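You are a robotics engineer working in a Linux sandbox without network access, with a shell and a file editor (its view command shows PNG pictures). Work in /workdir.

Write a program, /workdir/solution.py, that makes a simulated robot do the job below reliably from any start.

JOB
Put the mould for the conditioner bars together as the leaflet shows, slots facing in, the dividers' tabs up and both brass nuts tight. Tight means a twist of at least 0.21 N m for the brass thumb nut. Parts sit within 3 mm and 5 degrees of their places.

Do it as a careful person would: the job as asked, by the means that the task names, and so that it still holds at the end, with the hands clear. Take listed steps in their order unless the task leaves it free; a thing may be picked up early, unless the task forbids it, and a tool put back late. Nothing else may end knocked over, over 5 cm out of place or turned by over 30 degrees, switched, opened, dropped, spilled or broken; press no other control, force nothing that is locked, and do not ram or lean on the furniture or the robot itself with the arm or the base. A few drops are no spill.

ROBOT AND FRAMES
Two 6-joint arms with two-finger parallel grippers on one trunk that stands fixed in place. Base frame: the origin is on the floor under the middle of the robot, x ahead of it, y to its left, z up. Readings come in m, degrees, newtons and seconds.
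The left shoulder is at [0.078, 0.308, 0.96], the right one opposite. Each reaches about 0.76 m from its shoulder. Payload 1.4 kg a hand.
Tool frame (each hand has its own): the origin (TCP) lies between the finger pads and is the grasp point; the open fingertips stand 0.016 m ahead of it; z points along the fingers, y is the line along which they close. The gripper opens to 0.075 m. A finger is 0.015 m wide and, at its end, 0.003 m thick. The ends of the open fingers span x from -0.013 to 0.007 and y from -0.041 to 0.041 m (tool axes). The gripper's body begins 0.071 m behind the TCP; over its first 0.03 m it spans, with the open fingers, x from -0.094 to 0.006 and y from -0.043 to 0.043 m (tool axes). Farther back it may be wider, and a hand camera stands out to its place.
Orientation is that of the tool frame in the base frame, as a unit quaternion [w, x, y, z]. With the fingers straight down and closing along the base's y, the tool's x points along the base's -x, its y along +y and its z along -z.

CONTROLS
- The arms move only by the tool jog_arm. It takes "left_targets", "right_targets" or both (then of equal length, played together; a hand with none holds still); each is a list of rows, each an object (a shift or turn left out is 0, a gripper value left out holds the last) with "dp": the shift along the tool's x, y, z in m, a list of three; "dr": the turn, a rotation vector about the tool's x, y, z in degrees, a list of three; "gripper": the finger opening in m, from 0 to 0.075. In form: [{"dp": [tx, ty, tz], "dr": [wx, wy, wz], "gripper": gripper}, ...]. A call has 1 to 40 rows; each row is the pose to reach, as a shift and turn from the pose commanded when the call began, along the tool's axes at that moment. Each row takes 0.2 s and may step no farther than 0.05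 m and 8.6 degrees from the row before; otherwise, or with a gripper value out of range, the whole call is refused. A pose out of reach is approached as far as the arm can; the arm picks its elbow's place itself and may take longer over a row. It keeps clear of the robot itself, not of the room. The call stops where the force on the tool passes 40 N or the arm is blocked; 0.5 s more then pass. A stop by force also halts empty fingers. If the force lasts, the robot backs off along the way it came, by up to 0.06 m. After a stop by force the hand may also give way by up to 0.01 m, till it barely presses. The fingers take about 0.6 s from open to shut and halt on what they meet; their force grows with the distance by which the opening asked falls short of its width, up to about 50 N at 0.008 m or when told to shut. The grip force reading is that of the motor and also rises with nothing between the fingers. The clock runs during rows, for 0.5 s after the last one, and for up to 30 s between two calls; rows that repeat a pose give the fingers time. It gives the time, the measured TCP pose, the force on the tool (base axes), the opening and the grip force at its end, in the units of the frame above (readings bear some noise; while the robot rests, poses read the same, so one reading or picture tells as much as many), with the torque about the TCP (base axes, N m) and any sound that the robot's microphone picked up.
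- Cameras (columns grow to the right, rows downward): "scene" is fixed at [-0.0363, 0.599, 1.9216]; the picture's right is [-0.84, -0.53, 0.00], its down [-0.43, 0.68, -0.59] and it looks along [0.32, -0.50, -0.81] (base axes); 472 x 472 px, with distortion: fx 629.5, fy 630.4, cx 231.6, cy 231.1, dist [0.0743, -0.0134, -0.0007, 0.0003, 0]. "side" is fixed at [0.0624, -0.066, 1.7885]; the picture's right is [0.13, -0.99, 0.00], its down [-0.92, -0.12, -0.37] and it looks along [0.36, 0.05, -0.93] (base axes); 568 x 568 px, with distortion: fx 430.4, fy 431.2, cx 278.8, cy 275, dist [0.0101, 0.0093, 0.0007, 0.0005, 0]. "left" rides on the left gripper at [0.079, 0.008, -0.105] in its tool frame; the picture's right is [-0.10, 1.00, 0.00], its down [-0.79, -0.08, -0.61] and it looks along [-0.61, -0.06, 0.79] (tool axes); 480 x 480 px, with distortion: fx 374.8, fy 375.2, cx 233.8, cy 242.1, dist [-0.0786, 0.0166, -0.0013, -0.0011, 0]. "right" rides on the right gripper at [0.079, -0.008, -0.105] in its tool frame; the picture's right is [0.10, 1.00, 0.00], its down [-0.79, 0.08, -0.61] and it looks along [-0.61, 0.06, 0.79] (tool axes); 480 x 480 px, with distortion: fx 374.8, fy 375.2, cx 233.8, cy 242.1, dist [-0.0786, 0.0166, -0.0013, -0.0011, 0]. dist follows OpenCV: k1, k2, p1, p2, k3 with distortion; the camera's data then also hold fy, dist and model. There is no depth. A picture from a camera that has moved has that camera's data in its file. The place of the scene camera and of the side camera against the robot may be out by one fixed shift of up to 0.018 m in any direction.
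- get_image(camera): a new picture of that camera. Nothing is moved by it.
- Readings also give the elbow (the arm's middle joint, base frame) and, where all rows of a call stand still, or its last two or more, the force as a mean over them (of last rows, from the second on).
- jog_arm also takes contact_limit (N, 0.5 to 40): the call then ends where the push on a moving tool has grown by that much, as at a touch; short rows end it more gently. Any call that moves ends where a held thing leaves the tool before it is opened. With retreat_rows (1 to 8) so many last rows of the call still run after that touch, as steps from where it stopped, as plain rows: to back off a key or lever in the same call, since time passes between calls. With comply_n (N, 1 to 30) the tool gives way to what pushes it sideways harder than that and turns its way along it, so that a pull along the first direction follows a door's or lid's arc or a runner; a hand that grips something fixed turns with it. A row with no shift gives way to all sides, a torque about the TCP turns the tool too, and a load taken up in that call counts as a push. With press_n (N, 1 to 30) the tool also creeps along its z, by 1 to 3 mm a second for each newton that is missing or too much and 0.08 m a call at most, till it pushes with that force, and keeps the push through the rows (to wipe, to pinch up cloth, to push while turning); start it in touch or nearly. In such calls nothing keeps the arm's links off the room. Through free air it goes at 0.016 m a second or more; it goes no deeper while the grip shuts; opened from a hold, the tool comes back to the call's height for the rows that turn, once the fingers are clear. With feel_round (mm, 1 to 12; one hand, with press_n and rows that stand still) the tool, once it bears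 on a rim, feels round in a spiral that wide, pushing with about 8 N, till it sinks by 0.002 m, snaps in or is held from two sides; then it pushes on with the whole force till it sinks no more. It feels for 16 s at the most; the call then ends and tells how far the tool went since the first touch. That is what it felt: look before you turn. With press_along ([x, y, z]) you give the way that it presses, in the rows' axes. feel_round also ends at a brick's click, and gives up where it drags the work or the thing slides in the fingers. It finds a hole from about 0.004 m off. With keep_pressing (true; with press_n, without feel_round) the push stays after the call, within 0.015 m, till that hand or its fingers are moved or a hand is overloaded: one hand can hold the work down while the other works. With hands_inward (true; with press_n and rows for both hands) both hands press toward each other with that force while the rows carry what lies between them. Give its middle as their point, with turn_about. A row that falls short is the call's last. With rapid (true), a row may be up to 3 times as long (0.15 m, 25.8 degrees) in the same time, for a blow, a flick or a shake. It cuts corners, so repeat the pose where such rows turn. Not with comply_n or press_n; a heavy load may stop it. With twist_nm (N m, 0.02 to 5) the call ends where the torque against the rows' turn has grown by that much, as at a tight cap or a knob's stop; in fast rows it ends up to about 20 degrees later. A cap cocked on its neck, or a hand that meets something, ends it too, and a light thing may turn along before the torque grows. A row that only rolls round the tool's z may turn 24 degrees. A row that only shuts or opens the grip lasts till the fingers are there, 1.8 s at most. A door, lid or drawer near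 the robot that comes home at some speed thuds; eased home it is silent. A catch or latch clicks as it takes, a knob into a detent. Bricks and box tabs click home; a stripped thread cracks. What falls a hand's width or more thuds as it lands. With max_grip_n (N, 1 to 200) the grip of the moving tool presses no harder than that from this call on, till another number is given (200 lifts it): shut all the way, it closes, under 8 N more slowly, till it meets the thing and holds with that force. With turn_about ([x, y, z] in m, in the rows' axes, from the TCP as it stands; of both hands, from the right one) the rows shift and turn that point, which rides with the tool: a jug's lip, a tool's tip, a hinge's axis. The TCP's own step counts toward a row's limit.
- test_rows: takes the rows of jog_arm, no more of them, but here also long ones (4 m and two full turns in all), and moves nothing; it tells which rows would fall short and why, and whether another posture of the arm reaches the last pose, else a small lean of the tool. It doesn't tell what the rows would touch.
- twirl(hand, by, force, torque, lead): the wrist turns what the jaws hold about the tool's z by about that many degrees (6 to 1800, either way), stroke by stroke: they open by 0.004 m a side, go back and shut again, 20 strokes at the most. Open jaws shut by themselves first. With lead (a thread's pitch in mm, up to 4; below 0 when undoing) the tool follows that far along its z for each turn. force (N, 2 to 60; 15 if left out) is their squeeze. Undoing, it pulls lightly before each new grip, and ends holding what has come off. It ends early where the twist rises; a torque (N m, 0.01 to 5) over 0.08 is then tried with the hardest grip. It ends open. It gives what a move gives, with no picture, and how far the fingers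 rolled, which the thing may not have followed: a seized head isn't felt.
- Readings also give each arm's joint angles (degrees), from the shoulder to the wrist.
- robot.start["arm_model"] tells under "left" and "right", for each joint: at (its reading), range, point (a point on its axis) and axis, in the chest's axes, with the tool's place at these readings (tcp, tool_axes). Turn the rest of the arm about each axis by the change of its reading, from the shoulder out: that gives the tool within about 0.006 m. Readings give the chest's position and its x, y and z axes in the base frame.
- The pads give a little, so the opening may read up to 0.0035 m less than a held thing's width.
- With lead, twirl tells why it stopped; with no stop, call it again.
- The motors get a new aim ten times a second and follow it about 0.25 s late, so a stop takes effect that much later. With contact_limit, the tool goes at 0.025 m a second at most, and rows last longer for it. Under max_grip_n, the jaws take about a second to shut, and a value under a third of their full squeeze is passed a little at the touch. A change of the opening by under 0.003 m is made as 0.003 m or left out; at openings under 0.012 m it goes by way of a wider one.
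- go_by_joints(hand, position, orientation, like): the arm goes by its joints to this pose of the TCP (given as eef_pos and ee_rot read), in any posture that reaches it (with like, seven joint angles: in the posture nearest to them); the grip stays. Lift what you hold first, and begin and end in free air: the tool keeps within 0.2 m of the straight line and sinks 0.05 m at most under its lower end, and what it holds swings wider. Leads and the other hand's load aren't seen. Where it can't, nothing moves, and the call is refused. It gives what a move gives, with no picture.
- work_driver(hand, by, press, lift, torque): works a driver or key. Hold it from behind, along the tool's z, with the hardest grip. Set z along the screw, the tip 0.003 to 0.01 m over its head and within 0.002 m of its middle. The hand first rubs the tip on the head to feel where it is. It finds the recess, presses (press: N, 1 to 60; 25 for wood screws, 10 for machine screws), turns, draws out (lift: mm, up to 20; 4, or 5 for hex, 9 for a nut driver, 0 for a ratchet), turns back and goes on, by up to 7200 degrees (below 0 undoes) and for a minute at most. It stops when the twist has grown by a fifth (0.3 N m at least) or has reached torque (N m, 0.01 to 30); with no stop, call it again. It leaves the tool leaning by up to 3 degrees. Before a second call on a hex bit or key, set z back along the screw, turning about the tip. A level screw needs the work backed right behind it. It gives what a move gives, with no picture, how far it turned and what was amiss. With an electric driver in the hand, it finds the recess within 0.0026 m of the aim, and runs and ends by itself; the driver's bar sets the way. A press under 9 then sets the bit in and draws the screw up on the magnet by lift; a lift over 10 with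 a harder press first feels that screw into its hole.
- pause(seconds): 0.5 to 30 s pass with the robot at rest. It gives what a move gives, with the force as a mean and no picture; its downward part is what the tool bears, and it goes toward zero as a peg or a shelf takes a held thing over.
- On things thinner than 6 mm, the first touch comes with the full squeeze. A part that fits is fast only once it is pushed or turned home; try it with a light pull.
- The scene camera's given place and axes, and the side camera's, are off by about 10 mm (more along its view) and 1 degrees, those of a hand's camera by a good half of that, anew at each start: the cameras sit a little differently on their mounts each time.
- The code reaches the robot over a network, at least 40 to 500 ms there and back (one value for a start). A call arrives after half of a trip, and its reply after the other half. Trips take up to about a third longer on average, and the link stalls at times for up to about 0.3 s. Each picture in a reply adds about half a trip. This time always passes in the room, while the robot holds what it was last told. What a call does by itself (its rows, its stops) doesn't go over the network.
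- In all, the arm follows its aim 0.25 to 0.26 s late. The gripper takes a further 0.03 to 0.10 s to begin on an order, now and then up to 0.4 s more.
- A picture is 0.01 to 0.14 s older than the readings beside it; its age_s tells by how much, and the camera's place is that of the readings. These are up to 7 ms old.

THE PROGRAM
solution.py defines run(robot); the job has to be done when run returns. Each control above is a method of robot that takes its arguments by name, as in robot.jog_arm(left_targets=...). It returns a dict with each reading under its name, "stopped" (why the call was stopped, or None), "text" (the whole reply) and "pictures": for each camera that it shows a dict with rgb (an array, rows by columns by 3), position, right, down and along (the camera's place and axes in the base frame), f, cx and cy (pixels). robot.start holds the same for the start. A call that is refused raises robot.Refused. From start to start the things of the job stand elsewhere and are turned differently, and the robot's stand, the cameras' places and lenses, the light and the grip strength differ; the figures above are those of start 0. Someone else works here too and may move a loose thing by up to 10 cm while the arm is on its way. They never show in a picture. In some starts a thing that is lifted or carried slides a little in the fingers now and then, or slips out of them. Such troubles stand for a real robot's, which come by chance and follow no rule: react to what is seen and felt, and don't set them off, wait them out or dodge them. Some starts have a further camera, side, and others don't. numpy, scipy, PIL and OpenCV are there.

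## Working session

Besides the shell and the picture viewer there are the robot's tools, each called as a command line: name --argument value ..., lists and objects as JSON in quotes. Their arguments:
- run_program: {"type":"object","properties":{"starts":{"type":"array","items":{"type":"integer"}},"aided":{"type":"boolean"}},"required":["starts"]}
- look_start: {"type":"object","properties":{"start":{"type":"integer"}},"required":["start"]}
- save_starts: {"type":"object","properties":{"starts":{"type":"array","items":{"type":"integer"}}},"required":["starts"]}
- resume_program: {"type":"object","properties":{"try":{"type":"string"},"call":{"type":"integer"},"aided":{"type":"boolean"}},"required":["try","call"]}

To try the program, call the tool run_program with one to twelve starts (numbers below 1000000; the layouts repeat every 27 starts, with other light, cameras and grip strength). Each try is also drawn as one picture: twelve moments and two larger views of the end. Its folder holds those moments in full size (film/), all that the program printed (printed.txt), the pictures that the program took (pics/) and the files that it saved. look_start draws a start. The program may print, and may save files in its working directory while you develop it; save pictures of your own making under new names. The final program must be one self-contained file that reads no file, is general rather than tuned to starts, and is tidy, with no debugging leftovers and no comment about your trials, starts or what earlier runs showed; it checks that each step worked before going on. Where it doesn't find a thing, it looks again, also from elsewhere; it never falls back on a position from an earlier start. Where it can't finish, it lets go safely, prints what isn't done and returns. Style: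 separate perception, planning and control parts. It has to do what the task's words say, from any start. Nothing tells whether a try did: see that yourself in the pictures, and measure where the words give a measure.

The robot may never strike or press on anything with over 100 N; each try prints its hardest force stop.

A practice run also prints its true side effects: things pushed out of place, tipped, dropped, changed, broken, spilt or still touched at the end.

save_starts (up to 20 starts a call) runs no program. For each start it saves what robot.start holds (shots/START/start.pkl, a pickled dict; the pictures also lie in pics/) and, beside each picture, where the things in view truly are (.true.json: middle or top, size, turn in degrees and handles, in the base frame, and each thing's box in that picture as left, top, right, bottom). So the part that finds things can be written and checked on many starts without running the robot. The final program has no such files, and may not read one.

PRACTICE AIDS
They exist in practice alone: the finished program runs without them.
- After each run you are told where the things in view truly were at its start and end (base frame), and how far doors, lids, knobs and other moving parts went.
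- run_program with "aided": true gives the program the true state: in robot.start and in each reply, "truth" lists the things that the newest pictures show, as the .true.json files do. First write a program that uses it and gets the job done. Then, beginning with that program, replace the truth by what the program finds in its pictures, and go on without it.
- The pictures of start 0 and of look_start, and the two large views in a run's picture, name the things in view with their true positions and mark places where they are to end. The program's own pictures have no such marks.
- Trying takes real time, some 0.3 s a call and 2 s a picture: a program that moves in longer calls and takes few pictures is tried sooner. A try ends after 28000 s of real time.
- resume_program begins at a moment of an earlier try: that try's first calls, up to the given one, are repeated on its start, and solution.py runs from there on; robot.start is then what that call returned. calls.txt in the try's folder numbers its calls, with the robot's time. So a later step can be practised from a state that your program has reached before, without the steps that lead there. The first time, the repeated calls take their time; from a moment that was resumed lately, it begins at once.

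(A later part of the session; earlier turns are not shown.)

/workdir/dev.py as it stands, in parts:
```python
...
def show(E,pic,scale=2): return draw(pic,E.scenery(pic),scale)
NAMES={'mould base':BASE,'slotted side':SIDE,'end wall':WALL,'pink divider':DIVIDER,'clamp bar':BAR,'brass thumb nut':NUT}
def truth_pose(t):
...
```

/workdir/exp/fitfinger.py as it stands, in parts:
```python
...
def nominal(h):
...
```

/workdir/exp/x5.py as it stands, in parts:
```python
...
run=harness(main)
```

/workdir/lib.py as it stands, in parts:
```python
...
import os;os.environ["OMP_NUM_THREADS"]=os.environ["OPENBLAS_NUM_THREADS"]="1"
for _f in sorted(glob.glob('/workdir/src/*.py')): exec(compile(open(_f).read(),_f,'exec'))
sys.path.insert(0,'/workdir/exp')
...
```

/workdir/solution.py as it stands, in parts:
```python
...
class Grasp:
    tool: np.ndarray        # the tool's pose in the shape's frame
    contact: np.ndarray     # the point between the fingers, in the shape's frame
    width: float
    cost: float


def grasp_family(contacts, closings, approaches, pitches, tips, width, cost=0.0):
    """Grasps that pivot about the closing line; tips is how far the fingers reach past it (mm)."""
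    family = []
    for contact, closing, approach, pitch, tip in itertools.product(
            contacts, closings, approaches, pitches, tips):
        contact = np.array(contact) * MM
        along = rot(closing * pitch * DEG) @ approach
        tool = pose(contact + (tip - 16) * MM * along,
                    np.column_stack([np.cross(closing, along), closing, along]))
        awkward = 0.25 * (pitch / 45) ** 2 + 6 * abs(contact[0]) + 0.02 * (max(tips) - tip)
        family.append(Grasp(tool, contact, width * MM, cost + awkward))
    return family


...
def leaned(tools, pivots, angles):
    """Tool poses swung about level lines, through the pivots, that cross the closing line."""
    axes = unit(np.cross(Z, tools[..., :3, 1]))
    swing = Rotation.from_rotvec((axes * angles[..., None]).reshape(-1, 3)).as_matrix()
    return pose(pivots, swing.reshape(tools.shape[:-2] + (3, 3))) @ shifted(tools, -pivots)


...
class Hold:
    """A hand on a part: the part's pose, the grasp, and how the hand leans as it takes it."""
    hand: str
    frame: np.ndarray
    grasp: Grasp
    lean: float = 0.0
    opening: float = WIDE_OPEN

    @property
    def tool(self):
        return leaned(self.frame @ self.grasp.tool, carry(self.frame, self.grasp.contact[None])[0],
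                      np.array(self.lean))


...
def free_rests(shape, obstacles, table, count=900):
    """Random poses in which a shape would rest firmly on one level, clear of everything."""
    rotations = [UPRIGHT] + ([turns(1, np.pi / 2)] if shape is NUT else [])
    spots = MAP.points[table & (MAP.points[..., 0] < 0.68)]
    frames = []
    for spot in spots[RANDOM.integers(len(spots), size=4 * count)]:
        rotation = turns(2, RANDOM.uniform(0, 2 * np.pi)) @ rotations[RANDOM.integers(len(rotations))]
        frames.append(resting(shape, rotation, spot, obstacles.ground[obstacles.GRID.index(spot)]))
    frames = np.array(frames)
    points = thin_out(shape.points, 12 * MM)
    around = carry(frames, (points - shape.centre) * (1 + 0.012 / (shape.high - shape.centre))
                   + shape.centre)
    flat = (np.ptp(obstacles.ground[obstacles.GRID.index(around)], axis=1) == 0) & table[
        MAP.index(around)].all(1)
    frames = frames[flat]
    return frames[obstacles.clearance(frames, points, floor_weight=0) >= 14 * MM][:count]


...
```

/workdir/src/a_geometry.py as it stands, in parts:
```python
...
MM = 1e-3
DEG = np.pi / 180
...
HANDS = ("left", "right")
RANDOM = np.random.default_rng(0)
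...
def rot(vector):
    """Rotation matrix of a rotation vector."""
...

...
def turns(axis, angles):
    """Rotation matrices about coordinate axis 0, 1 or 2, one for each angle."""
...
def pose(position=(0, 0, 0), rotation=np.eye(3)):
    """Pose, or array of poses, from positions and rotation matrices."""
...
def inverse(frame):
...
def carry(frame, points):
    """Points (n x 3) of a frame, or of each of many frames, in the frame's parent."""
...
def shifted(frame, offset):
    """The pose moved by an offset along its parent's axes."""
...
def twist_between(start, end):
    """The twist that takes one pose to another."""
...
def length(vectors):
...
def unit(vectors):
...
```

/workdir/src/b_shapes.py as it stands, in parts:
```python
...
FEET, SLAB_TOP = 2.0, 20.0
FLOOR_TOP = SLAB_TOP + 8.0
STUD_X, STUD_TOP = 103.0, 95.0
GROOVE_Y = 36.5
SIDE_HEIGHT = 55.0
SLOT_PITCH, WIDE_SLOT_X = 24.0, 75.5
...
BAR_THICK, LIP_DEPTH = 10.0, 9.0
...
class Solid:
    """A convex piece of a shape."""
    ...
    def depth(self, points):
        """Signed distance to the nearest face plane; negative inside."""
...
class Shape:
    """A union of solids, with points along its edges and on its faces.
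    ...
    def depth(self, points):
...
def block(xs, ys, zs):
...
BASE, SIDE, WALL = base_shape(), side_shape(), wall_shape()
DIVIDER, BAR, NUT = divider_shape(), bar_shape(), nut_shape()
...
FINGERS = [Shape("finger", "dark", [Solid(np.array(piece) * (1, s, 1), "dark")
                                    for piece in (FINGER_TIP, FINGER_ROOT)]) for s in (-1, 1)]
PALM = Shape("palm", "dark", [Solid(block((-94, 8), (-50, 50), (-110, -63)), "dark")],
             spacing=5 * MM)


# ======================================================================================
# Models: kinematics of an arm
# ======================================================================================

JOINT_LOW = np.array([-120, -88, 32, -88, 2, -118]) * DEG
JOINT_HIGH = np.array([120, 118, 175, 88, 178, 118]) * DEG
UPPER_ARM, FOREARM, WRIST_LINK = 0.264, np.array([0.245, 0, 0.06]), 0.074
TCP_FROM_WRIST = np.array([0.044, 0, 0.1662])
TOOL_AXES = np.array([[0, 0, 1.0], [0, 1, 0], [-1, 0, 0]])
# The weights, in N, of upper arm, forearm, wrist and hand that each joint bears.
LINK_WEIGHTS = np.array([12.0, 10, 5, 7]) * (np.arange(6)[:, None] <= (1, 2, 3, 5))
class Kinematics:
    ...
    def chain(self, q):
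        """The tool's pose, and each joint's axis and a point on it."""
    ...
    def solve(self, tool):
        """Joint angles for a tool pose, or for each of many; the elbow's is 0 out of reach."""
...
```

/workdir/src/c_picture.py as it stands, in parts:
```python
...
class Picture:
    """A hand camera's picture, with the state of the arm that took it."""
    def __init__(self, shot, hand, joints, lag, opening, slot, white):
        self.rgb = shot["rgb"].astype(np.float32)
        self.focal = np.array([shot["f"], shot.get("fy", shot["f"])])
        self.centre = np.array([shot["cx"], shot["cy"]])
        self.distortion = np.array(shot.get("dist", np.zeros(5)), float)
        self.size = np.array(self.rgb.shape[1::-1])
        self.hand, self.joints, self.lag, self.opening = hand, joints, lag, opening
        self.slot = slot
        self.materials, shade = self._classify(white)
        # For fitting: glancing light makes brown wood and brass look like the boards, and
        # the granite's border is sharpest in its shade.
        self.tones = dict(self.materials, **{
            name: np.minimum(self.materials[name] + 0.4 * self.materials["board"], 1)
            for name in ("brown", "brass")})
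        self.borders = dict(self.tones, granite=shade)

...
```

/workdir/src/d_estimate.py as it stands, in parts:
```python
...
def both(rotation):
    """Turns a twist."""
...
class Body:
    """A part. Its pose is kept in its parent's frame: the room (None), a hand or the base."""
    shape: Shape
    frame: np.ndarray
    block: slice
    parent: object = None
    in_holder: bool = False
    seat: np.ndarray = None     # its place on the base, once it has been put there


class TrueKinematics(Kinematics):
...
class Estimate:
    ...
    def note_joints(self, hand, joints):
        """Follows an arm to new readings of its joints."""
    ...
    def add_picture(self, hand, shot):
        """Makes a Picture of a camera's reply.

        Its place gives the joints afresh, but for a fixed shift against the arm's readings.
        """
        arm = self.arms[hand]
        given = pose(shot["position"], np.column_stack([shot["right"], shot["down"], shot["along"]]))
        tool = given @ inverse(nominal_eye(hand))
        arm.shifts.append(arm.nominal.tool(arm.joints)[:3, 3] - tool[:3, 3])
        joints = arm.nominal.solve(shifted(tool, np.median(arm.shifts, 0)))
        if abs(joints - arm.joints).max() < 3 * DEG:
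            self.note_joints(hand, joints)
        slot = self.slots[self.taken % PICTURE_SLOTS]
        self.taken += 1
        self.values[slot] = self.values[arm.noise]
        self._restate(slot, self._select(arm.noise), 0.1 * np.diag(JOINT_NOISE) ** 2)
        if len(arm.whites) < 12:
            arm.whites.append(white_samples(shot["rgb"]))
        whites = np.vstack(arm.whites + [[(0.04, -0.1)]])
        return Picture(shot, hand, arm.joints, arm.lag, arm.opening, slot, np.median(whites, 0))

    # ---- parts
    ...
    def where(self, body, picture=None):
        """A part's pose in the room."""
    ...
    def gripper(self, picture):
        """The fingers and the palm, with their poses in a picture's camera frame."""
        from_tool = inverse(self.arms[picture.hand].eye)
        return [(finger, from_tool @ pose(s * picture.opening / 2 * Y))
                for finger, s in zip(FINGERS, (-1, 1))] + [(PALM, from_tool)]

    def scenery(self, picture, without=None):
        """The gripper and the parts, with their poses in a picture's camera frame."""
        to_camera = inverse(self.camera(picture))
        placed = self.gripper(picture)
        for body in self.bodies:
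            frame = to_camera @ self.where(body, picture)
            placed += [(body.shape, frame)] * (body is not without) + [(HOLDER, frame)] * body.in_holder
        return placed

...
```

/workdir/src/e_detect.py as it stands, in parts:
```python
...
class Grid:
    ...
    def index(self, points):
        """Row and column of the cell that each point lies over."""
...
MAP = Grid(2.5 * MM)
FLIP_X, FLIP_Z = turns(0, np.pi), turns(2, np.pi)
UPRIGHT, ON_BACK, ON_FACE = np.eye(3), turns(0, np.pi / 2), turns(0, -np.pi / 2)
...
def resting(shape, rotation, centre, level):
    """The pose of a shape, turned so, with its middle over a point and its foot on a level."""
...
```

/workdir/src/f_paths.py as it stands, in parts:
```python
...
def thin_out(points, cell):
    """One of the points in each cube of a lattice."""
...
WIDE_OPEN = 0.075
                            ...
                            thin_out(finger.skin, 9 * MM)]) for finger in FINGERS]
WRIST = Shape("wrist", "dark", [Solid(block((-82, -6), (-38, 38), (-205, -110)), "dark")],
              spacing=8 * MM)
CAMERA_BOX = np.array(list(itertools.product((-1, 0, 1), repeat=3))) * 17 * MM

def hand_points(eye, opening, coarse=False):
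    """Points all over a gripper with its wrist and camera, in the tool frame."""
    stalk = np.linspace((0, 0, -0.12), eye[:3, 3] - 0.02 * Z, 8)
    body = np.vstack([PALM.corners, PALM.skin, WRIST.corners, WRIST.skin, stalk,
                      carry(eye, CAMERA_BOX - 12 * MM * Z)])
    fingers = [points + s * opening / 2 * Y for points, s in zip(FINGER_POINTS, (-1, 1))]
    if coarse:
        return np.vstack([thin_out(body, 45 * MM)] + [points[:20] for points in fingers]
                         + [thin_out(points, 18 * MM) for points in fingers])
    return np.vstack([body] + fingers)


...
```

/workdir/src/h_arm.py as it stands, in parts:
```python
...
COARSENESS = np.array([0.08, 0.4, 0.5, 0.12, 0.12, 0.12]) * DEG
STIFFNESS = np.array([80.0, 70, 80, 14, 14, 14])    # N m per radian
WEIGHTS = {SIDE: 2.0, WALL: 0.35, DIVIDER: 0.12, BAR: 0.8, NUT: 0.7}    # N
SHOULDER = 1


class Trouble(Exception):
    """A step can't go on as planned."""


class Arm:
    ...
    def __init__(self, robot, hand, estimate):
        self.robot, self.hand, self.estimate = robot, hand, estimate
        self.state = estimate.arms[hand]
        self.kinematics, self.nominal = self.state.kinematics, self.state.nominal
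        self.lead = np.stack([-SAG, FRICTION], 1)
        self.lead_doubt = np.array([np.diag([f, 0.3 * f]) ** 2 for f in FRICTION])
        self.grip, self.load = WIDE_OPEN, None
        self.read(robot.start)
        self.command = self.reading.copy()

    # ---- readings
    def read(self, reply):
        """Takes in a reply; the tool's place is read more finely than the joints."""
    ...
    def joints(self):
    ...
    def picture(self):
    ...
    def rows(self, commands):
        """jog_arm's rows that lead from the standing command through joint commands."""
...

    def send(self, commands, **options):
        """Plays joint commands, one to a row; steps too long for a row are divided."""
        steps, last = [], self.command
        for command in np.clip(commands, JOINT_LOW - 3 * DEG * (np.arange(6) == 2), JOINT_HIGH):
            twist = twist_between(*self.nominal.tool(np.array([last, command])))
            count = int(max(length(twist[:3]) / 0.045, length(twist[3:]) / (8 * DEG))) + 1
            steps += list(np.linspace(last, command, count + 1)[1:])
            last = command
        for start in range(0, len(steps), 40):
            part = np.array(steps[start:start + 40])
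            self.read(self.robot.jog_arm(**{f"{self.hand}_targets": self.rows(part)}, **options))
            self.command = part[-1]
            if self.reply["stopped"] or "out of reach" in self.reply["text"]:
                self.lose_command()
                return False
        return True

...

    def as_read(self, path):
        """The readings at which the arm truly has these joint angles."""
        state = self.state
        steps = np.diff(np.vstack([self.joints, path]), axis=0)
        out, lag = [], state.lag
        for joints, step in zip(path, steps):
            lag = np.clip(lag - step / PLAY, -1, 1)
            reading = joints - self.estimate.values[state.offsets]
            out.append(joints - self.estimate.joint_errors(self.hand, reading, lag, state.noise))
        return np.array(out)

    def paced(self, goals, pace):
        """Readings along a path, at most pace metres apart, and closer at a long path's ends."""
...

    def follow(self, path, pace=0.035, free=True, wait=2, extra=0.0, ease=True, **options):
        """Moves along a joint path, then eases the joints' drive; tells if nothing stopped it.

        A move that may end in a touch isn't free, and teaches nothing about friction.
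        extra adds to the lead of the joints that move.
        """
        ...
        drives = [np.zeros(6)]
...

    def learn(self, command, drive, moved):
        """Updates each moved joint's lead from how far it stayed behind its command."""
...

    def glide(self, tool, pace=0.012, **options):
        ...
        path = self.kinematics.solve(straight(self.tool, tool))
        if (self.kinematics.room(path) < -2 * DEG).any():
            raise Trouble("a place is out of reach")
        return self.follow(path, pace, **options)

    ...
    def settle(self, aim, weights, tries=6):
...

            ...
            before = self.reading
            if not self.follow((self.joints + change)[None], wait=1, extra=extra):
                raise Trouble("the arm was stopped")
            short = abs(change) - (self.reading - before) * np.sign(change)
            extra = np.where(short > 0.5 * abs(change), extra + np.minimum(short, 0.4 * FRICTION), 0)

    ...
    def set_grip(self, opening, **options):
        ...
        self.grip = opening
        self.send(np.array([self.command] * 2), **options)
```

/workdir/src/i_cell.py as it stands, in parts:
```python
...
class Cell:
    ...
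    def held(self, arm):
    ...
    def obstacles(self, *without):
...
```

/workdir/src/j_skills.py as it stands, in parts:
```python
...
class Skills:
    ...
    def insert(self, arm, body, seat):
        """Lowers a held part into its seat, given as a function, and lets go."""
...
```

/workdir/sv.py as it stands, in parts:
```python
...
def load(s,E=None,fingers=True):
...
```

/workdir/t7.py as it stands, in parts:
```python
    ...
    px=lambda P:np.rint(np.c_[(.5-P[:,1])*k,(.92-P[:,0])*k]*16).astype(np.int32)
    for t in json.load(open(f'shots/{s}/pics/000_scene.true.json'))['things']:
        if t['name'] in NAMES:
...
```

```bash
cd /workdir
python - <<'EOF'
import re
s=open('src/h_arm.py').read()
s=s.replace('''STIFFNESS = np.array([80.0, 70, 80, 14, 14, 14])    # N m per radian
WEIGHTS = {SIDE: 2.0, WALL: 0.35, DIVIDER: 0.12, BAR: 0.8, NUT: 0.7}    # N
SHOULDER = 1


class Trouble(Exception):
    """A step can't go on as planned."""
''','''STIFFNESS = np.array([80.0, 80, 80, 10, 10, 10])    # N m per radian
WEIGHTS = {SIDE: 1.4, WALL: 0.3, DIVIDER: 0.1, BAR: 0.6, NUT: 0.45}    # N
SHOULDER, ROLL = 1, 5


class Trouble(Exception):
    """A step can't go on as planned."""


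class Lost(Trouble):
    """A part isn't where it was thought to be."""

    def __init__(self, body, how="isn't where it was"):
        super().__init__(f"the {body.shape.name} {how}")
        self.body = body
''')
s=s.replace('''        self.grip, self.load = WIDE_OPEN, None
        self.read(robot.start)
        self.command = self.reading.copy()
''','''        self.grip = WIDE_OPEN
        self.load, self.grasp = None, None      # the part that it carries, and how it took it
        self.read(robot.start)
        self.command, self.anchored = self.reading.copy(), False
''')
a=s.index("    def send(");b=s.index("    def as_read(")
s=s[:a]+'''    def call(self, control, **arguments):
        try:
            self.read(getattr(self.robot, control)(**arguments))
        except self.robot.Refused as refusal:
            raise Trouble(f"a move was refused: {refusal}") from refusal

    def send(self, commands, **options):
        """Plays joint commands, one to a row; steps too long for a row are divided."""
        steps, last = [], self.command
        for command in np.clip(commands, JOINT_LOW - 8 * DEG * (np.arange(6) == 2), JOINT_HIGH):
            twist = twist_between(*self.nominal.tool(np.array([last, command])))
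            count = int(max(length(twist[:3]) / 0.045, length(twist[3:]) / (8.4 * DEG))) + 1
            steps += list(np.linspace(last, command, count + 1)[1:])
            last = command
        for start in range(0, len(steps), 40):
            part = np.array(steps[start:start + 40])
            self.call("jog_arm", **{f"{self.hand}_targets": self.rows(part)}, **options)
            self.command = part[-1]
            stopped = self.reply["stopped"] or "out of reach" in self.reply["text"]
            if stopped:
                self.lose_command()
                self.call("pause", seconds=1.0)
            if self.load and self.state.opening < 0.4 * self.grasp.width:
                raise Lost(self.load, "slipped out of the fingers")
            if stopped:
                raise Trouble(f"the {self.hand} arm was stopped")

    def lose_command(self):
        """After a stop, the standing command is only known to lie near the readings."""
        self.command, self.anchored = self.reading.copy(), False

    def anchor(self):
        """Makes the standing command known exactly; the hand must be in free air."""
        if self.anchored:
            return
        command = np.clip(self.reading + self.offset(self.reading), JOINT_LOW, JOINT_HIGH)
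        tool = self.nominal.tool(command)
        self.call("go_by_joints", hand=self.hand, position=tool[:3, 3].tolist(),
                  orientation=np.roll(Rotation.from_matrix(tool[:3, :3]).as_quat(), 1).tolist(),
                  like=np.insert(command / DEG, 2, 0).tolist())
        self.command, self.anchored = command, True

    def offset(self, readings, force=0 * Z):
        """What a command must add to hold the arm and its load, and to push with a force."""
        tool, axes, points = self.nominal.chain(readings)
        torques = np.cross(axes, tool[..., None, :3, 3] - points) @ force
        if self.load:
            centre = carry(tool @ self.load.frame, self.load.shape.centre[None])
            torques += np.cross(axes, centre - points)[..., 2] * WEIGHTS[self.load.shape]
        return self.lead[:, 0] + torques / STIFFNESS

'''+s[b:]
a=s.index("    def follow(");b=s.index("    def learn(")
s=s[:a]+'''    def follow(self, path, pace=0.035, free=True, wait=2, extra=0.0, force=0 * Z, ease=True,
               grip=None, **options):
        """Moves along a joint path, pushing with a force, and then eases the joints' drive.

        A move that may end in a touch isn't free, and teaches nothing about friction.
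        extra adds to the lead of the joints that move. With grip, the fingers move first.
        """
        goals = self.paced(self.as_read(path), pace)
        drives = [np.zeros(6)]
        for step in np.diff(goals, axis=0):
            drives.append(np.clip(drives[-1] + step / (0.04 * DEG), -1, 1))
        commands = list(goals + self.offset(goals, force) + (self.lead[:, 1] + extra) * drives)[1:]
        for waypoint in goals[2:-2]:
            self.estimate.note_joints(self.hand, waypoint)
        self.grip = self.grip if grip is None else grip
        self.send(np.array([self.command] * (grip is not None) + commands + commands[-1:] * wait
                           + [goals[-1] + self.offset(goals[-1])] * ease), **options)
        if free and self.anchored:
            self.learn(commands[-1], drives[-1], (self.reading - goals[0]) * drives[-1] > 0.15 * DEG)

    def relax(self):
        """Takes the strain out of the joints, where they are."""
        self.follow(self.joints[None], free=False, wait=0, ease=False)

'''+s[b:]
s=s.replace('''        if (self.kinematics.room(path) < -2 * DEG).any():
            raise Trouble("a place is out of reach")
        return self.follow(path, pace, **options)''','''        if (self.kinematics.room(path) < min(self.kinematics.room(self.joints), 0) - 3 * DEG).any():
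            raise Trouble("a place is out of reach")
        self.follow(path, pace, **options)''')
s=s.replace('''            if not self.follow((self.joints + change)[None], wait=1, extra=extra):
                raise Trouble("the arm was stopped")
''','''            self.follow((self.joints + change)[None], wait=1, extra=extra)
''')
s=s.replace("self.send(np.array([self.command] * 2), **options)","self.send(self.command[None], **options)")
open('src/h_arm.py','w').write(s)

s=open('src/d_estimate.py').read()
s=s.replace('''    seat: np.ndarray = None     # its place on the base, once it has been put there
''','''    seat: np.ndarray = None     # its place on the base, once it has been put there
    tight: bool = False
''')
s=s.replace('''        return Picture(shot, hand, arm.joints, arm.lag, arm.opening, slot, np.median(whites, 0))
''','''        picture = Picture(shot, hand, arm.joints, arm.lag, arm.opening, slot, np.median(whites, 0))
        if length(self.tool(other(hand))[:3, 3] - self.tool(hand)[:3, 3]) < 0.3:
            picture.other_hand = self.hand_shapes(other(hand))
        return picture

    def hand_shapes(self, hand):
        """A hand's pieces with their poses in the room."""
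        arm, tool = self.arms[hand], self.tool(hand)
        return [(shape, tool @ frame) for shape, frame in hand_pieces(arm.eye, arm.opening)]
''')
s=s.replace('''        from_tool = inverse(self.arms[picture.hand].eye)
        return [(finger, from_tool @ pose(s * picture.opening / 2 * Y))
                for finger, s in zip(FINGERS, (-1, 1))] + [(PALM, from_tool)]
''','''        eye = self.arms[picture.hand].eye
        return [(shape, inverse(eye) @ frame) for shape, frame in hand_pieces(eye, picture.opening)[:3]]
''')
s=s.replace('''        placed = self.gripper(picture)
        for body in self.bodies:''','''        placed = self.gripper(picture) + [(shape, to_camera @ frame) for shape, frame in picture.other_hand]
        for body in self.bodies:''')
open('src/d_estimate.py','w').write(s)

s=open('src/c_picture.py').read()
s=s.replace("        self.slot = slot\n","        self.slot, self.other_hand = slot, []\n")
open('src/c_picture.py','w').write(s)

s=open('src/a_geometry.py').read()
s=s.rstrip('\n')+'''


def other(hand):
    return HANDS[hand == "left"]
'''
open('src/a_geometry.py','w').write(s)

s=open('src/b_shapes.py').read()
s=s.replace('''             spacing=5 * MM)

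''','''             spacing=5 * MM)
WRIST = Shape("wrist", "dark", [Solid(block((-82, -6), (-38, 38), (-205, -110)), "dark")],
              spacing=8 * MM)
CAMERA = Shape("camera", "dark", [Solid(block((-17, 17), (-17, 17), (-29, 5)), "dark")],
               spacing=8 * MM)


def hand_pieces(eye, opening):
    """The fingers, palm, wrist and camera with their poses in the tool frame."""
    return ([(finger, pose(s * opening / 2 * Y)) for finger, s in zip(FINGERS, (-1, 1))]
            + [(PALM, pose()), (WRIST, pose()), (CAMERA, eye)])

''')
open('src/b_shapes.py','w').write(s)

s=open('src/f_paths.py').read()
a=s.index('WRIST = Shape(');b=s.index('def hand_points')
s=s[:a]+'\n\n'+s[b:]
s=s.replace("carry(eye, CAMERA_BOX - 12 * MM * Z)])","carry(eye, CAMERA.corners), carry(eye, CAMERA.skin)])")
open('src/f_paths.py','w').write(s)
EOF
cat > src/g_grasps.py <<'EOF'
# ======================================================================================
# Planning: grasps and regrasps
# ======================================================================================

APPROACH = 0.045            # the hand comes in along its own axis from this far back
# By how much the fingers may open beyond a part's width, to take it and to leave it.
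TAKING, LEAVING = np.array([0.024, 0.014]), np.array([0.016, 0.010, 0.005])
LEANS = np.array([0, 10, -10, 20, -20, 30, -30, 38, -38, 46, -46]) * DEG
REGRASP_COST, HANDOVER_COST = 3.0, 4.0


@dataclass(eq=False)
class Grasp:
    tool: np.ndarray        # the tool's pose in the shape's frame
    contact: np.ndarray     # the point between the fingers, in the shape's frame
    width: float
    cost: float
    swings: bool = False    # whether leaning fingers swing the part into line as they shut
    leeway: float = 0.0     # 1 for a grasp that has been made, where less room will do


def grasp_family(contacts, closing, approaches, pitches, tips, width, swings=False):
    """Grasps that pivot about the closing line; tips is how far the fingers reach past it (mm)."""
    family = []
    for contact, line, approach, pitch, tip in itertools.product(
            contacts, (closing, -closing), approaches, pitches, tips):
        contact = np.array(contact) * MM
        along = rot(line * pitch * DEG) @ approach
        tool = pose(contact + (tip - 16) * MM * along,
                    np.column_stack([np.cross(line, along), line, along]))
        cost = 6 * abs(contact[0]) + 0.03 * (max(tips) - tip)
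        family.append(Grasp(tool, contact, width * MM, cost, swings))
    return family


PITCHES, FLAT_PITCHES = range(-40, 41, 10), (-40, -20, 0, 20, 40)
GRASPS = {
    BASE: grasp_family([(0, 0, 48)], Y, [-Z], PITCHES, [10], 8),    # on a stud, from its foot
    SIDE: (grasp_family([(x, 0, 42) for x in (-36, -12, 12, 36)], Y, [-Z], PITCHES, [13], 14, True)
           + grasp_family([(x, 0, 27.5) for x in (-30, 0, 30)], Z, [Y, -Y], FLAT_PITCHES, [2], 55)),
    WALL: (grasp_family([(0, 0, 38)], Y, [-Z], PITCHES, [11], 10, True)
           + grasp_family([(0, 0, 18)], X, [Y, -Y], FLAT_PITCHES, [3, 0], 67)),
    DIVIDER: (grasp_family([(0, 0, 58)], Y, [-Z], PITCHES, [12], 3)
              + grasp_family([(0, 0, 22)], X, [Y, -Y], FLAT_PITCHES, [0.5, -2, -5], 67)),
    BAR: (grasp_family([(0, 0, 5)], Y, [-Z], PITCHES, [4], 34)
          + grasp_family([(-22, 0, 5), (22, 0, 5)], Y, [-Z, Z], FLAT_PITCHES, [3.5, 0], 34)
          + grasp_family([(-22, 0, 5), (22, 0, 5)], Z, [Y, -Y], FLAT_PITCHES, [8], 10)),
    NUT: grasp_family([(0, 0, 14)], Y, [-Z], range(-180, 180, 15), [9, 5], 28),
}
# Turns that leave a shape as it was.
SYMMETRIES = {shape: pose(rotation=turns(2, np.arange(count) * 2 * np.pi / count))
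              for shape, count in ((SIDE, 1), (WALL, 2), (DIVIDER, 2), (BAR, 2), (NUT, 24))}
# The ways in which a part may be put down between two grasps.
STOPOVERS = {SIDE: [UPRIGHT], WALL: [UPRIGHT], DIVIDER: [ON_BACK], BAR: [UPRIGHT],
             NUT: [UPRIGHT, turns(1, np.pi / 2)]}


def posture_cost(kinematics, tools, least=3 * DEG):
    """A small cost that grows near the joints' limits, and is infinite with less room than least."""
    room = kinematics.room(kinematics.solve(tools))
    return np.where(room > least, 0.8 * np.exp(-room.clip(0) / (9 * DEG)), np.inf)


def backed_off(tools, distance=APPROACH):
    return shifted(tools, -distance * tools[..., :3, 2])


def leaned(tools, pivots, angles):
    """Tool poses swung about level lines, through the pivots, that cross the closing line."""
    axes = unit(np.cross(Z, tools[..., :3, 1]))
    swing = Rotation.from_rotvec((axes * angles[..., None]).reshape(-1, 3)).as_matrix()
    return pose(pivots, swing.reshape(tools.shape[:-2] + (3, 3))) @ shifted(tools, -pivots)


def squared_up(shape, frame, line):
    """A pose; a round part's is turned about its axis till its y axis comes nearest to a line."""
    if shape is not NUT:
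        return frame
    return frame @ pose(rotation=turns(2, np.arctan2(-frame[:3, 0] @ line, frame[:3, 1] @ line)))


@dataclass
class Hold:
    """A hand on a part: the part's pose, the grasp, and how the hand leans as it takes it."""
    hand: str
    frame: np.ndarray
    grasp: Grasp
    lean: float
    opening: float

    @property
    def tool(self):
        return leaned(self.frame @ self.grasp.tool, carry(self.frame, self.grasp.contact[None])[0],
                      np.array(self.lean))


class Holds:
    """The cost of each state, that is each hand with each grasp, on a part at each of some poses.

    The hand must be able to back off and to rise from there, and may tilt only so far.
    """

    def __init__(self, arms, obstacles, frames, grasps, margins, leans=LEANS[:1], rise=0.02,
                 tilt=63 * DEG, facing=False):
        self.frames, self.states = frames, list(itertools.product(HANDS, grasps))
        self.leans, self.margins = np.array(list(itertools.product(leans, margins))).T
        self.obstacles, self.rise, self.tilt, self.facing = obstacles, rise, tilt, facing
        table = np.array([self._costs(arms[hand], grasp) for hand, grasp in self.states])
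        self.costs, self.ways = table.min(2).T, table.argmin(2).T

    def _openings(self, grasp):
        return np.minimum(grasp.width + self.margins + 0.03 * abs(np.sin(self.leans)), WIDE_OPEN)

    def _costs(self, arm, grasp):
        frames = np.repeat(self.frames[:, None], len(self.leans), 1)
        tools = frames @ grasp.tool
        live = (abs(tools[..., 2, 1]) < 0.4) | self.facing
        live &= (self.leans == 0) | grasp.swings & (frames[..., 2, 2] > 0.97)
        if self.leans.any():
            tools = leaned(tools, carry(frames, grasp.contact[None])[..., 0, :], self.leans)
        tilts = np.arccos(np.clip(-tools[..., 2, 2], -1, 1))
        live &= tilts < self.tilt
        if self.facing:
            live &= arm.kinematics.sign * tools[..., 1, 2] > 0.4
        costs = np.where(live, grasp.cost + 0.4 * tilts ** 2 + 0.6 * abs(self.leans)
                         + 15 * (self.margins.max() - self.margins), np.inf)
        for moved in (lambda t: t, backed_off, lambda t: shifted(t, self.rise * Z)):
            live = np.isfinite(costs)
            if live.any():
                costs[live] += posture_cost(arm.kinematics, moved(tools[live]),
                                            (3 - 2.5 * grasp.leeway) * DEG) / 2
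        openings = self._openings(grasp)
        for opening in np.unique(openings):
            live = np.isfinite(costs) & (openings == opening)
            if live.any():
                points = hand_points(arm.eye, opening, coarse=len(frames) > 60)
                clearance = self.obstacles.clearance(tools[live], points, floor_weight=3)
                costs[live] += np.where(clearance >= -4 * MM * grasp.leeway,
                                        np.exp(-clearance.clip(0) / (3 * MM)), np.inf)
        return costs

    def hold(self, place, state):
        (hand, grasp), way = self.states[state], self.ways[place, state]
        return Hold(hand, self.frames[place], grasp, self.leans[way], self._openings(grasp)[way])


def free_rests(shape, rotations, obstacles, table, count=700):
    """Random poses in which a shape would rest firmly on one level, clear of everything."""
    spots = MAP.points[table & (MAP.points[..., 0] < 0.64)]
    frames = []
    for spot in spots[RANDOM.integers(len(spots), size=6 * count)]:
        rotation = turns(2, RANDOM.uniform(0, 2 * np.pi)) @ rotations[RANDOM.integers(len(rotations))]
        frames.append(resting(shape, rotation, spot, obstacles.ground[obstacles.GRID.index(spot)]))
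    frames = np.array(frames)
    points = thin_out(shape.points, 12 * MM)
    around = carry(frames, (points - shape.centre) * (1 + 0.014 / (shape.high - shape.centre))
                   + shape.centre)
    level = np.ptp(obstacles.ground[obstacles.GRID.index(around)], axis=1) == 0
    frames = frames[level & table[MAP.index(around)].all(1)]
    return frames[obstacles.clearance(frames, points, floor_weight=0) >= 14 * MM][:count]


def meeting_places(shape, obstacles, count=2500):
    """Random poses of a shape in the air between the arms."""
    rotations = Rotation.random(count, random_state=RANDOM).as_matrix()
    centres = RANDOM.uniform((0.33, -0.06, 0.85), (0.48, 0.06, 0.92), (count, 3))
    frames = pose(centres - rotations @ shape.centre, rotations)
    return frames[obstacles.clearance(frames, thin_out(shape.points, 12 * MM)) >= 24 * MM]


def gap_between(first, second):
    """About how far two open hands on one part stay apart; each is given as its eye and its hold."""
    gaps = []
    for (eye, hold), (other_eye, other_hold) in ((first, second), (second, first)):
        points = carry(inverse(other_hold.grasp.tool) @ hold.grasp.tool,
                       hand_points(eye, hold.opening, coarse=True))
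        gaps += [shape.depth(carry(inverse(frame), points)).min()
                 for shape, frame in hand_pieces(other_eye, other_hold.opening)]
    return min(gaps)


class Route:
    """The cost that remains, from each state, till a part is in one of some seats.

    At first only the direct ways count. A grasp that a hand has now may be given as held.
    """

    def __init__(self, arms, obstacles, shape, seats, held=None):
        self.arms, self.obstacles, self.shape = arms, obstacles, shape
        self.grasps = GRASPS[shape] + [held] * (held is not None)
        frames = (seats[:, None] @ SYMMETRIES[shape]).reshape(-1, 4, 4)
        self.seated = Holds(arms, obstacles, frames, self.grasps, LEAVING, rise=ENTRY[shape] + 0.02,
                            tilt=(9 if shape is NUT else 52) * DEG)
        self.options = np.array([self.seated.costs.min(0)] + [[np.inf] * len(self.seated.states)] * 2)
        self.takeable = np.array([0 if grasp.leeway == 0 else np.inf for _, grasp in self.seated.states])

    @property
    def remaining(self):
        return self.options.min(0)

    def add_regrasps(self, table):
        """Lets the part also be put down and taken anew, or handed over."""
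        frames = free_rests(self.shape, STOPOVERS[self.shape], self.obstacles, table)
        self.resting = Holds(self.arms, self.obstacles, frames, self.grasps, TAKING[:1])
        self.meeting, self.handovers = self._handovers()
        for _ in range(5):
            onward = self.remaining + self.takeable
            self.via_rest = self.resting.costs + (
                REGRASP_COST + (self.resting.costs + onward).min(1, keepdims=True, initial=np.inf))
            self.via_hand = self.handovers + onward
            self.options[1:] = self.via_rest.min(0, initial=np.inf), self.via_hand.min(1)

    def _handovers(self):
        """The holds in the air, and the cost of each handover from one state to another."""
        count = len(self.grasps)
        handovers = np.full((2 * count, 2 * count), np.inf)
        if self.shape is NUT:
            return None, handovers
        meeting = Holds(self.arms, self.obstacles, meeting_places(self.shape, self.obstacles),
                        self.grasps, TAKING[:1], facing=True)
        for left in range(count):
            live = np.flatnonzero(np.isfinite(meeting.costs[:, left]))
            costs = (meeting.costs[live, left, None] + meeting.costs[live, count:]).min(0, initial=np.inf)
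            for right in count + np.flatnonzero(np.isfinite(costs)):
                pair = [(self.arms[hand].eye, meeting.hold(0, state))
                        for hand, state in zip(HANDS, (left, right))]
                if pair[0][1].grasp.tool[:3, 2] @ pair[1][1].grasp.tool[:3, 2] < 0.3:
                    gap = gap_between(*pair)
                    if gap > 7 * MM:
                        handovers[left, right] = handovers[right, left] = (
                            HANDOVER_COST + costs[right - count] + 3 * np.exp(-gap / (8 * MM)))
        return meeting, handovers

    def best_take(self, frame, obstacles):
        """The cost and the hold of the best way to take a part that rests at a pose."""
        frames = squared_up(self.shape, frame, np.cross(Z, frame[:3, 2]))[None]
        if self.shape is NUT:
            frames = frames @ SYMMETRIES[NUT][:12]
        holds = Holds(self.arms, obstacles, frames, self.grasps, TAKING,
                      LEANS if self.shape in (SIDE, WALL) else LEANS[:1])
        totals = holds.costs + self.remaining
        place, state = np.unravel_index(totals.argmin(), totals.shape)
        return totals[place, state], holds.hold(place, state)

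    def held_state(self, hand):
        return self.seated.states.index((hand, self.grasps[-1]))

    def best_move(self, state):
        """What to do next from a state: "seat" or "rest" with its hold, or "pass" with both."""
        option = self.options[:, state].argmin()
        if option == 0:
            return "seat", self.seated.hold(self.seated.costs[:, state].argmin(), state)
        if option == 1:
            return "rest", self.resting.hold(self.via_rest[:, state].argmin(), state)
        taker = self.via_hand[state].argmin()
        place = (self.meeting.costs[:, state] + self.meeting.costs[:, taker]).argmin()
        return "pass", (self.meeting.hold(place, state), self.meeting.hold(place, taker))
EOF
git_rm=1; rm src/g_seats.py; cat > src/f_seats.py <<'EOF'
# ======================================================================================
# Planning: where the parts belong
# ======================================================================================

def across_base(xs, z):
    return pose(np.array([(x, 0, z) for x in xs]) * MM, turns(2, np.pi / 2))


# The leaflet's steps, in their order: each shape with its poses on the base.
SEATS = {
    SIDE: pose(np.array([(0, s * GROOVE_Y, SLAB_TOP) for s in (-1, 1)]) * MM, [UPRIGHT, FLIP_Z]),
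    WALL: across_base((-WIDE_SLOT_X, WIDE_SLOT_X), FLOOR_TOP),
    DIVIDER: across_base(np.arange(-2, 3) * SLOT_PITCH, FLOOR_TOP),
    BAR: across_base((-STUD_X, STUD_X), SLAB_TOP + SIDE_HEIGHT),
    NUT: across_base((-STUD_X, STUD_X), SLAB_TOP + SIDE_HEIGHT + BAR_THICK),
}
# How far above its seat each part first meets what guides it.
ENTRY = {SIDE: 11.2 * MM, WALL: 47 * MM, DIVIDER: 47 * MM, BAR: 20 * MM, NUT: 10 * MM}
THREAD_START, THREAD_PITCH = 8 * MM, 1.25 * MM


def true_seat(shape, seat, sides):
    """A seat on the base; that of a plate lies between the slots of the sides as they stand."""
    if shape not in (WALL, DIVIDER):
        return seat
    slots = [carry(side.frame, np.array([carry(inverse(side.seat), seat[None, :3, 3])[0]
                                         * (1, 0, 1) + 4.5 * MM * Y]))[0] for side in sides]
    across = (slots[1] - slots[0]) * np.sign((slots[1] - slots[0]) @ seat[:3, 0])
    return pose(np.r_[np.mean(slots, 0)[:2], seat[2, 3]], turns(2, np.arctan2(across[1], across[0])))


def stroke(kinematics, tool):
    """The longest clockwise sweep of a tool about its own axis, as poses 4 degrees apart."""
    tools = tool @ pose(rotation=turns(2, np.arange(0, 720, 4) * DEG))
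    fine = kinematics.room(kinematics.solve(tools)) > 4 * DEG
    runs = np.split(np.arange(len(fine)), np.flatnonzero(np.diff(fine)) + 1)
    return tools[max((run for run in runs if fine[run[0]]), key=len, default=[])]
EOF
python - <<'EOF'
exec(open('lib.py').read().replace("sorted(glob.glob('/workdir/src/*.py'))","sorted(glob.glob('/workdir/src/[a-h]*.py'))"))
from dev import truth_pose
for s in range(27):
    T=json.load(open(f'shots/{s}/pics/000_scene.true.json'))['things']
    if s in (12,13,14,3): print(s,[(t['name'][:8],t['centre'],t['yaw'],t['tilt']) for t in T if t['name'] in('slotted side','mould base')],[(t['centre'],t['size'],t['yaw']) for t in T if 'board' in t['name']])
EOF
cat dev.py | head -30; cat t7.py
```

```text
3 [('mould ba', [0.598, -0.169, 0.787], -102.0, 0), ('slotted ', [0.663, 0.175, 0.775], -86.0, 0), ('slotted ', [0.598, 0.17, 0.775], -86.0, 0)] []
12 [('mould ba', [0.438, -0.019, 0.787], 33.0, 0), ('slotted ', [0.571, 0.288, 0.775], -87.0, 0), ('slotted ', [0.396, 0.283, 0.775], 179.0, 0)] [([0.452, -0.328, 0.751], [0.27, 0.31, 0.022], -99.0), ([0.456, 0.281, 0.744], [0.27, 0.31, 0.008], -87.0)]
13 [('mould ba', [0.457, -0.065, 0.787], 26.0, 0), ('slotted ', [0.617, 0.198, 0.751], -84.0, 95), ('slotted ', [0.47, 0.227, 0.775], -94.0, 0)] [([0.42, 0.231, 0.744], [0.27, 0.31, 0.008], -94.0), ([0.447, -0.393, 0.751], [0.27, 0.31, 0.022], -77.0)]
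14 [('mould ba', [0.518, -0.226, 0.787], -179.0, 0), ('slotted ', [0.671, 0.087, 0.775], 107.0, 0), ('slotted ', [0.396, 0.132, 0.755], 92.0, 90)] []
from lib import *
def draw(pic,placed,scale=2,others=None,col=(0,255,0),g=0.75):
    im=(255*(pic.rgb[...,::-1]/255)**g).astype('u1');im=cv2.resize(im,None,fx=scale,fy=scale,interpolation=cv2.INTER_CUBIC)
    for i,(s,f) in enumerate(placed):
        o=trace(pic,s,f,[p for j,p in enumerate(placed) if j!=i],most=500)
        for u,w in zip(o.pixels,o.inward):
            cv2.circle(im,tuple(np.rint(((u+.5)*scale-.5)*16).astype(int)),12,(0,255,0) if w else (255,255,0),-1,cv2.LINE_AA,4)
    return im
def show(E,pic,scale=2): return draw(pic,E.scenery(pic),scale)
NAMES={'mould base':BASE,'slotted side':SIDE,'end wall':WALL,'pink divider':DIVIDER,'clamp bar':BAR,'brass thumb nut':NUT}
def truth_pose(t):
    s=NAMES[t['name']];R=turns(2,(t['yaw']+(90 if s in(WALL,DIVIDER,BAR) else 0))*DEG)
    return s,pose(np.array(t['centre'])-R@s.centre,R)
def fs(f): return 'None' if f is None else 'n%3d e%.2f col%.2f con%.2f s%.1f'%(f.count,f.edges,f.colour,f.contrast,f.surprise)
def arm_str(E,h):
    a=E.arms[h];d=twist_between(nominal_eye(h),a.eye)
    return '%s off %s flex %s stand %s eye %s %s'%(h[0],E.values[a.offsets]/DEG,E.values[a.flex][1:]/DEG,E.values[a.stand]/MM,(d[:3]/MM).round(1),d[3:]/DEG)
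def classes(p):
    m=p.materials
    return sum(m[k][...,None]*np.array(v) for k,v in dict(pink=(200,100,255),green=(0,255,0),brass=(0,255,255),brown=(0,0,255),board=(0,70,100),dark=(255,0,0),granite=(255,255,255)).items()).clip(0,255).astype('u1')
from dev import *
ims=[]
for s in range(27):
    S=pickle.load(open(f'shots/{s}/start.pkl','rb'));sh=S['pictures']['scene']
    p=Picture(sh,'x',0,0,0,0,(0,0));C=pose(sh['position'],np.column_stack([sh['right'],sh['down'],sh['along']]))
    k=330;xs=np.arange(.92,.24,-1/k);ys=np.arange(.5,-.7,-1/k);G=np.stack(np.meshgrid(xs,ys,[.745],indexing='ij'),-1)[:,:,0]
    im=sample(p.rgb,p.project(carry(inverse(C),G)))[...,::-1];im=(255*(im/np.percentile(im,98)).clip(0,1)**.7).astype('u1').copy()
    px=lambda P:np.rint(np.c_[(.5-P[:,1])*k,(.92-P[:,0])*k]*16).astype(np.int32)
    for t in json.load(open(f'shots/{s}/pics/000_scene.true.json'))['things']:
        if t['name'] in NAMES:
            sp,F=truth_pose(t);cv2.polylines(im,[cv2.convexHull(px(carry(F,sp.corners)))],True,(0,0,255) if t['tilt']>20 else (255,0,0),1,cv2.LINE_AA,4)
    for y in(.3,-.3):cv2.circle(im,tuple(px(np.array([[.06,y]]))[0]),int(.5*k*16),(0,160,0),1,cv2.LINE_AA,4)
    cv2.putText(im,str(s),(3,20),0,.7,(0,0,255),2);ims.append(im)
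mont(ims,'v/a.png',4)
```

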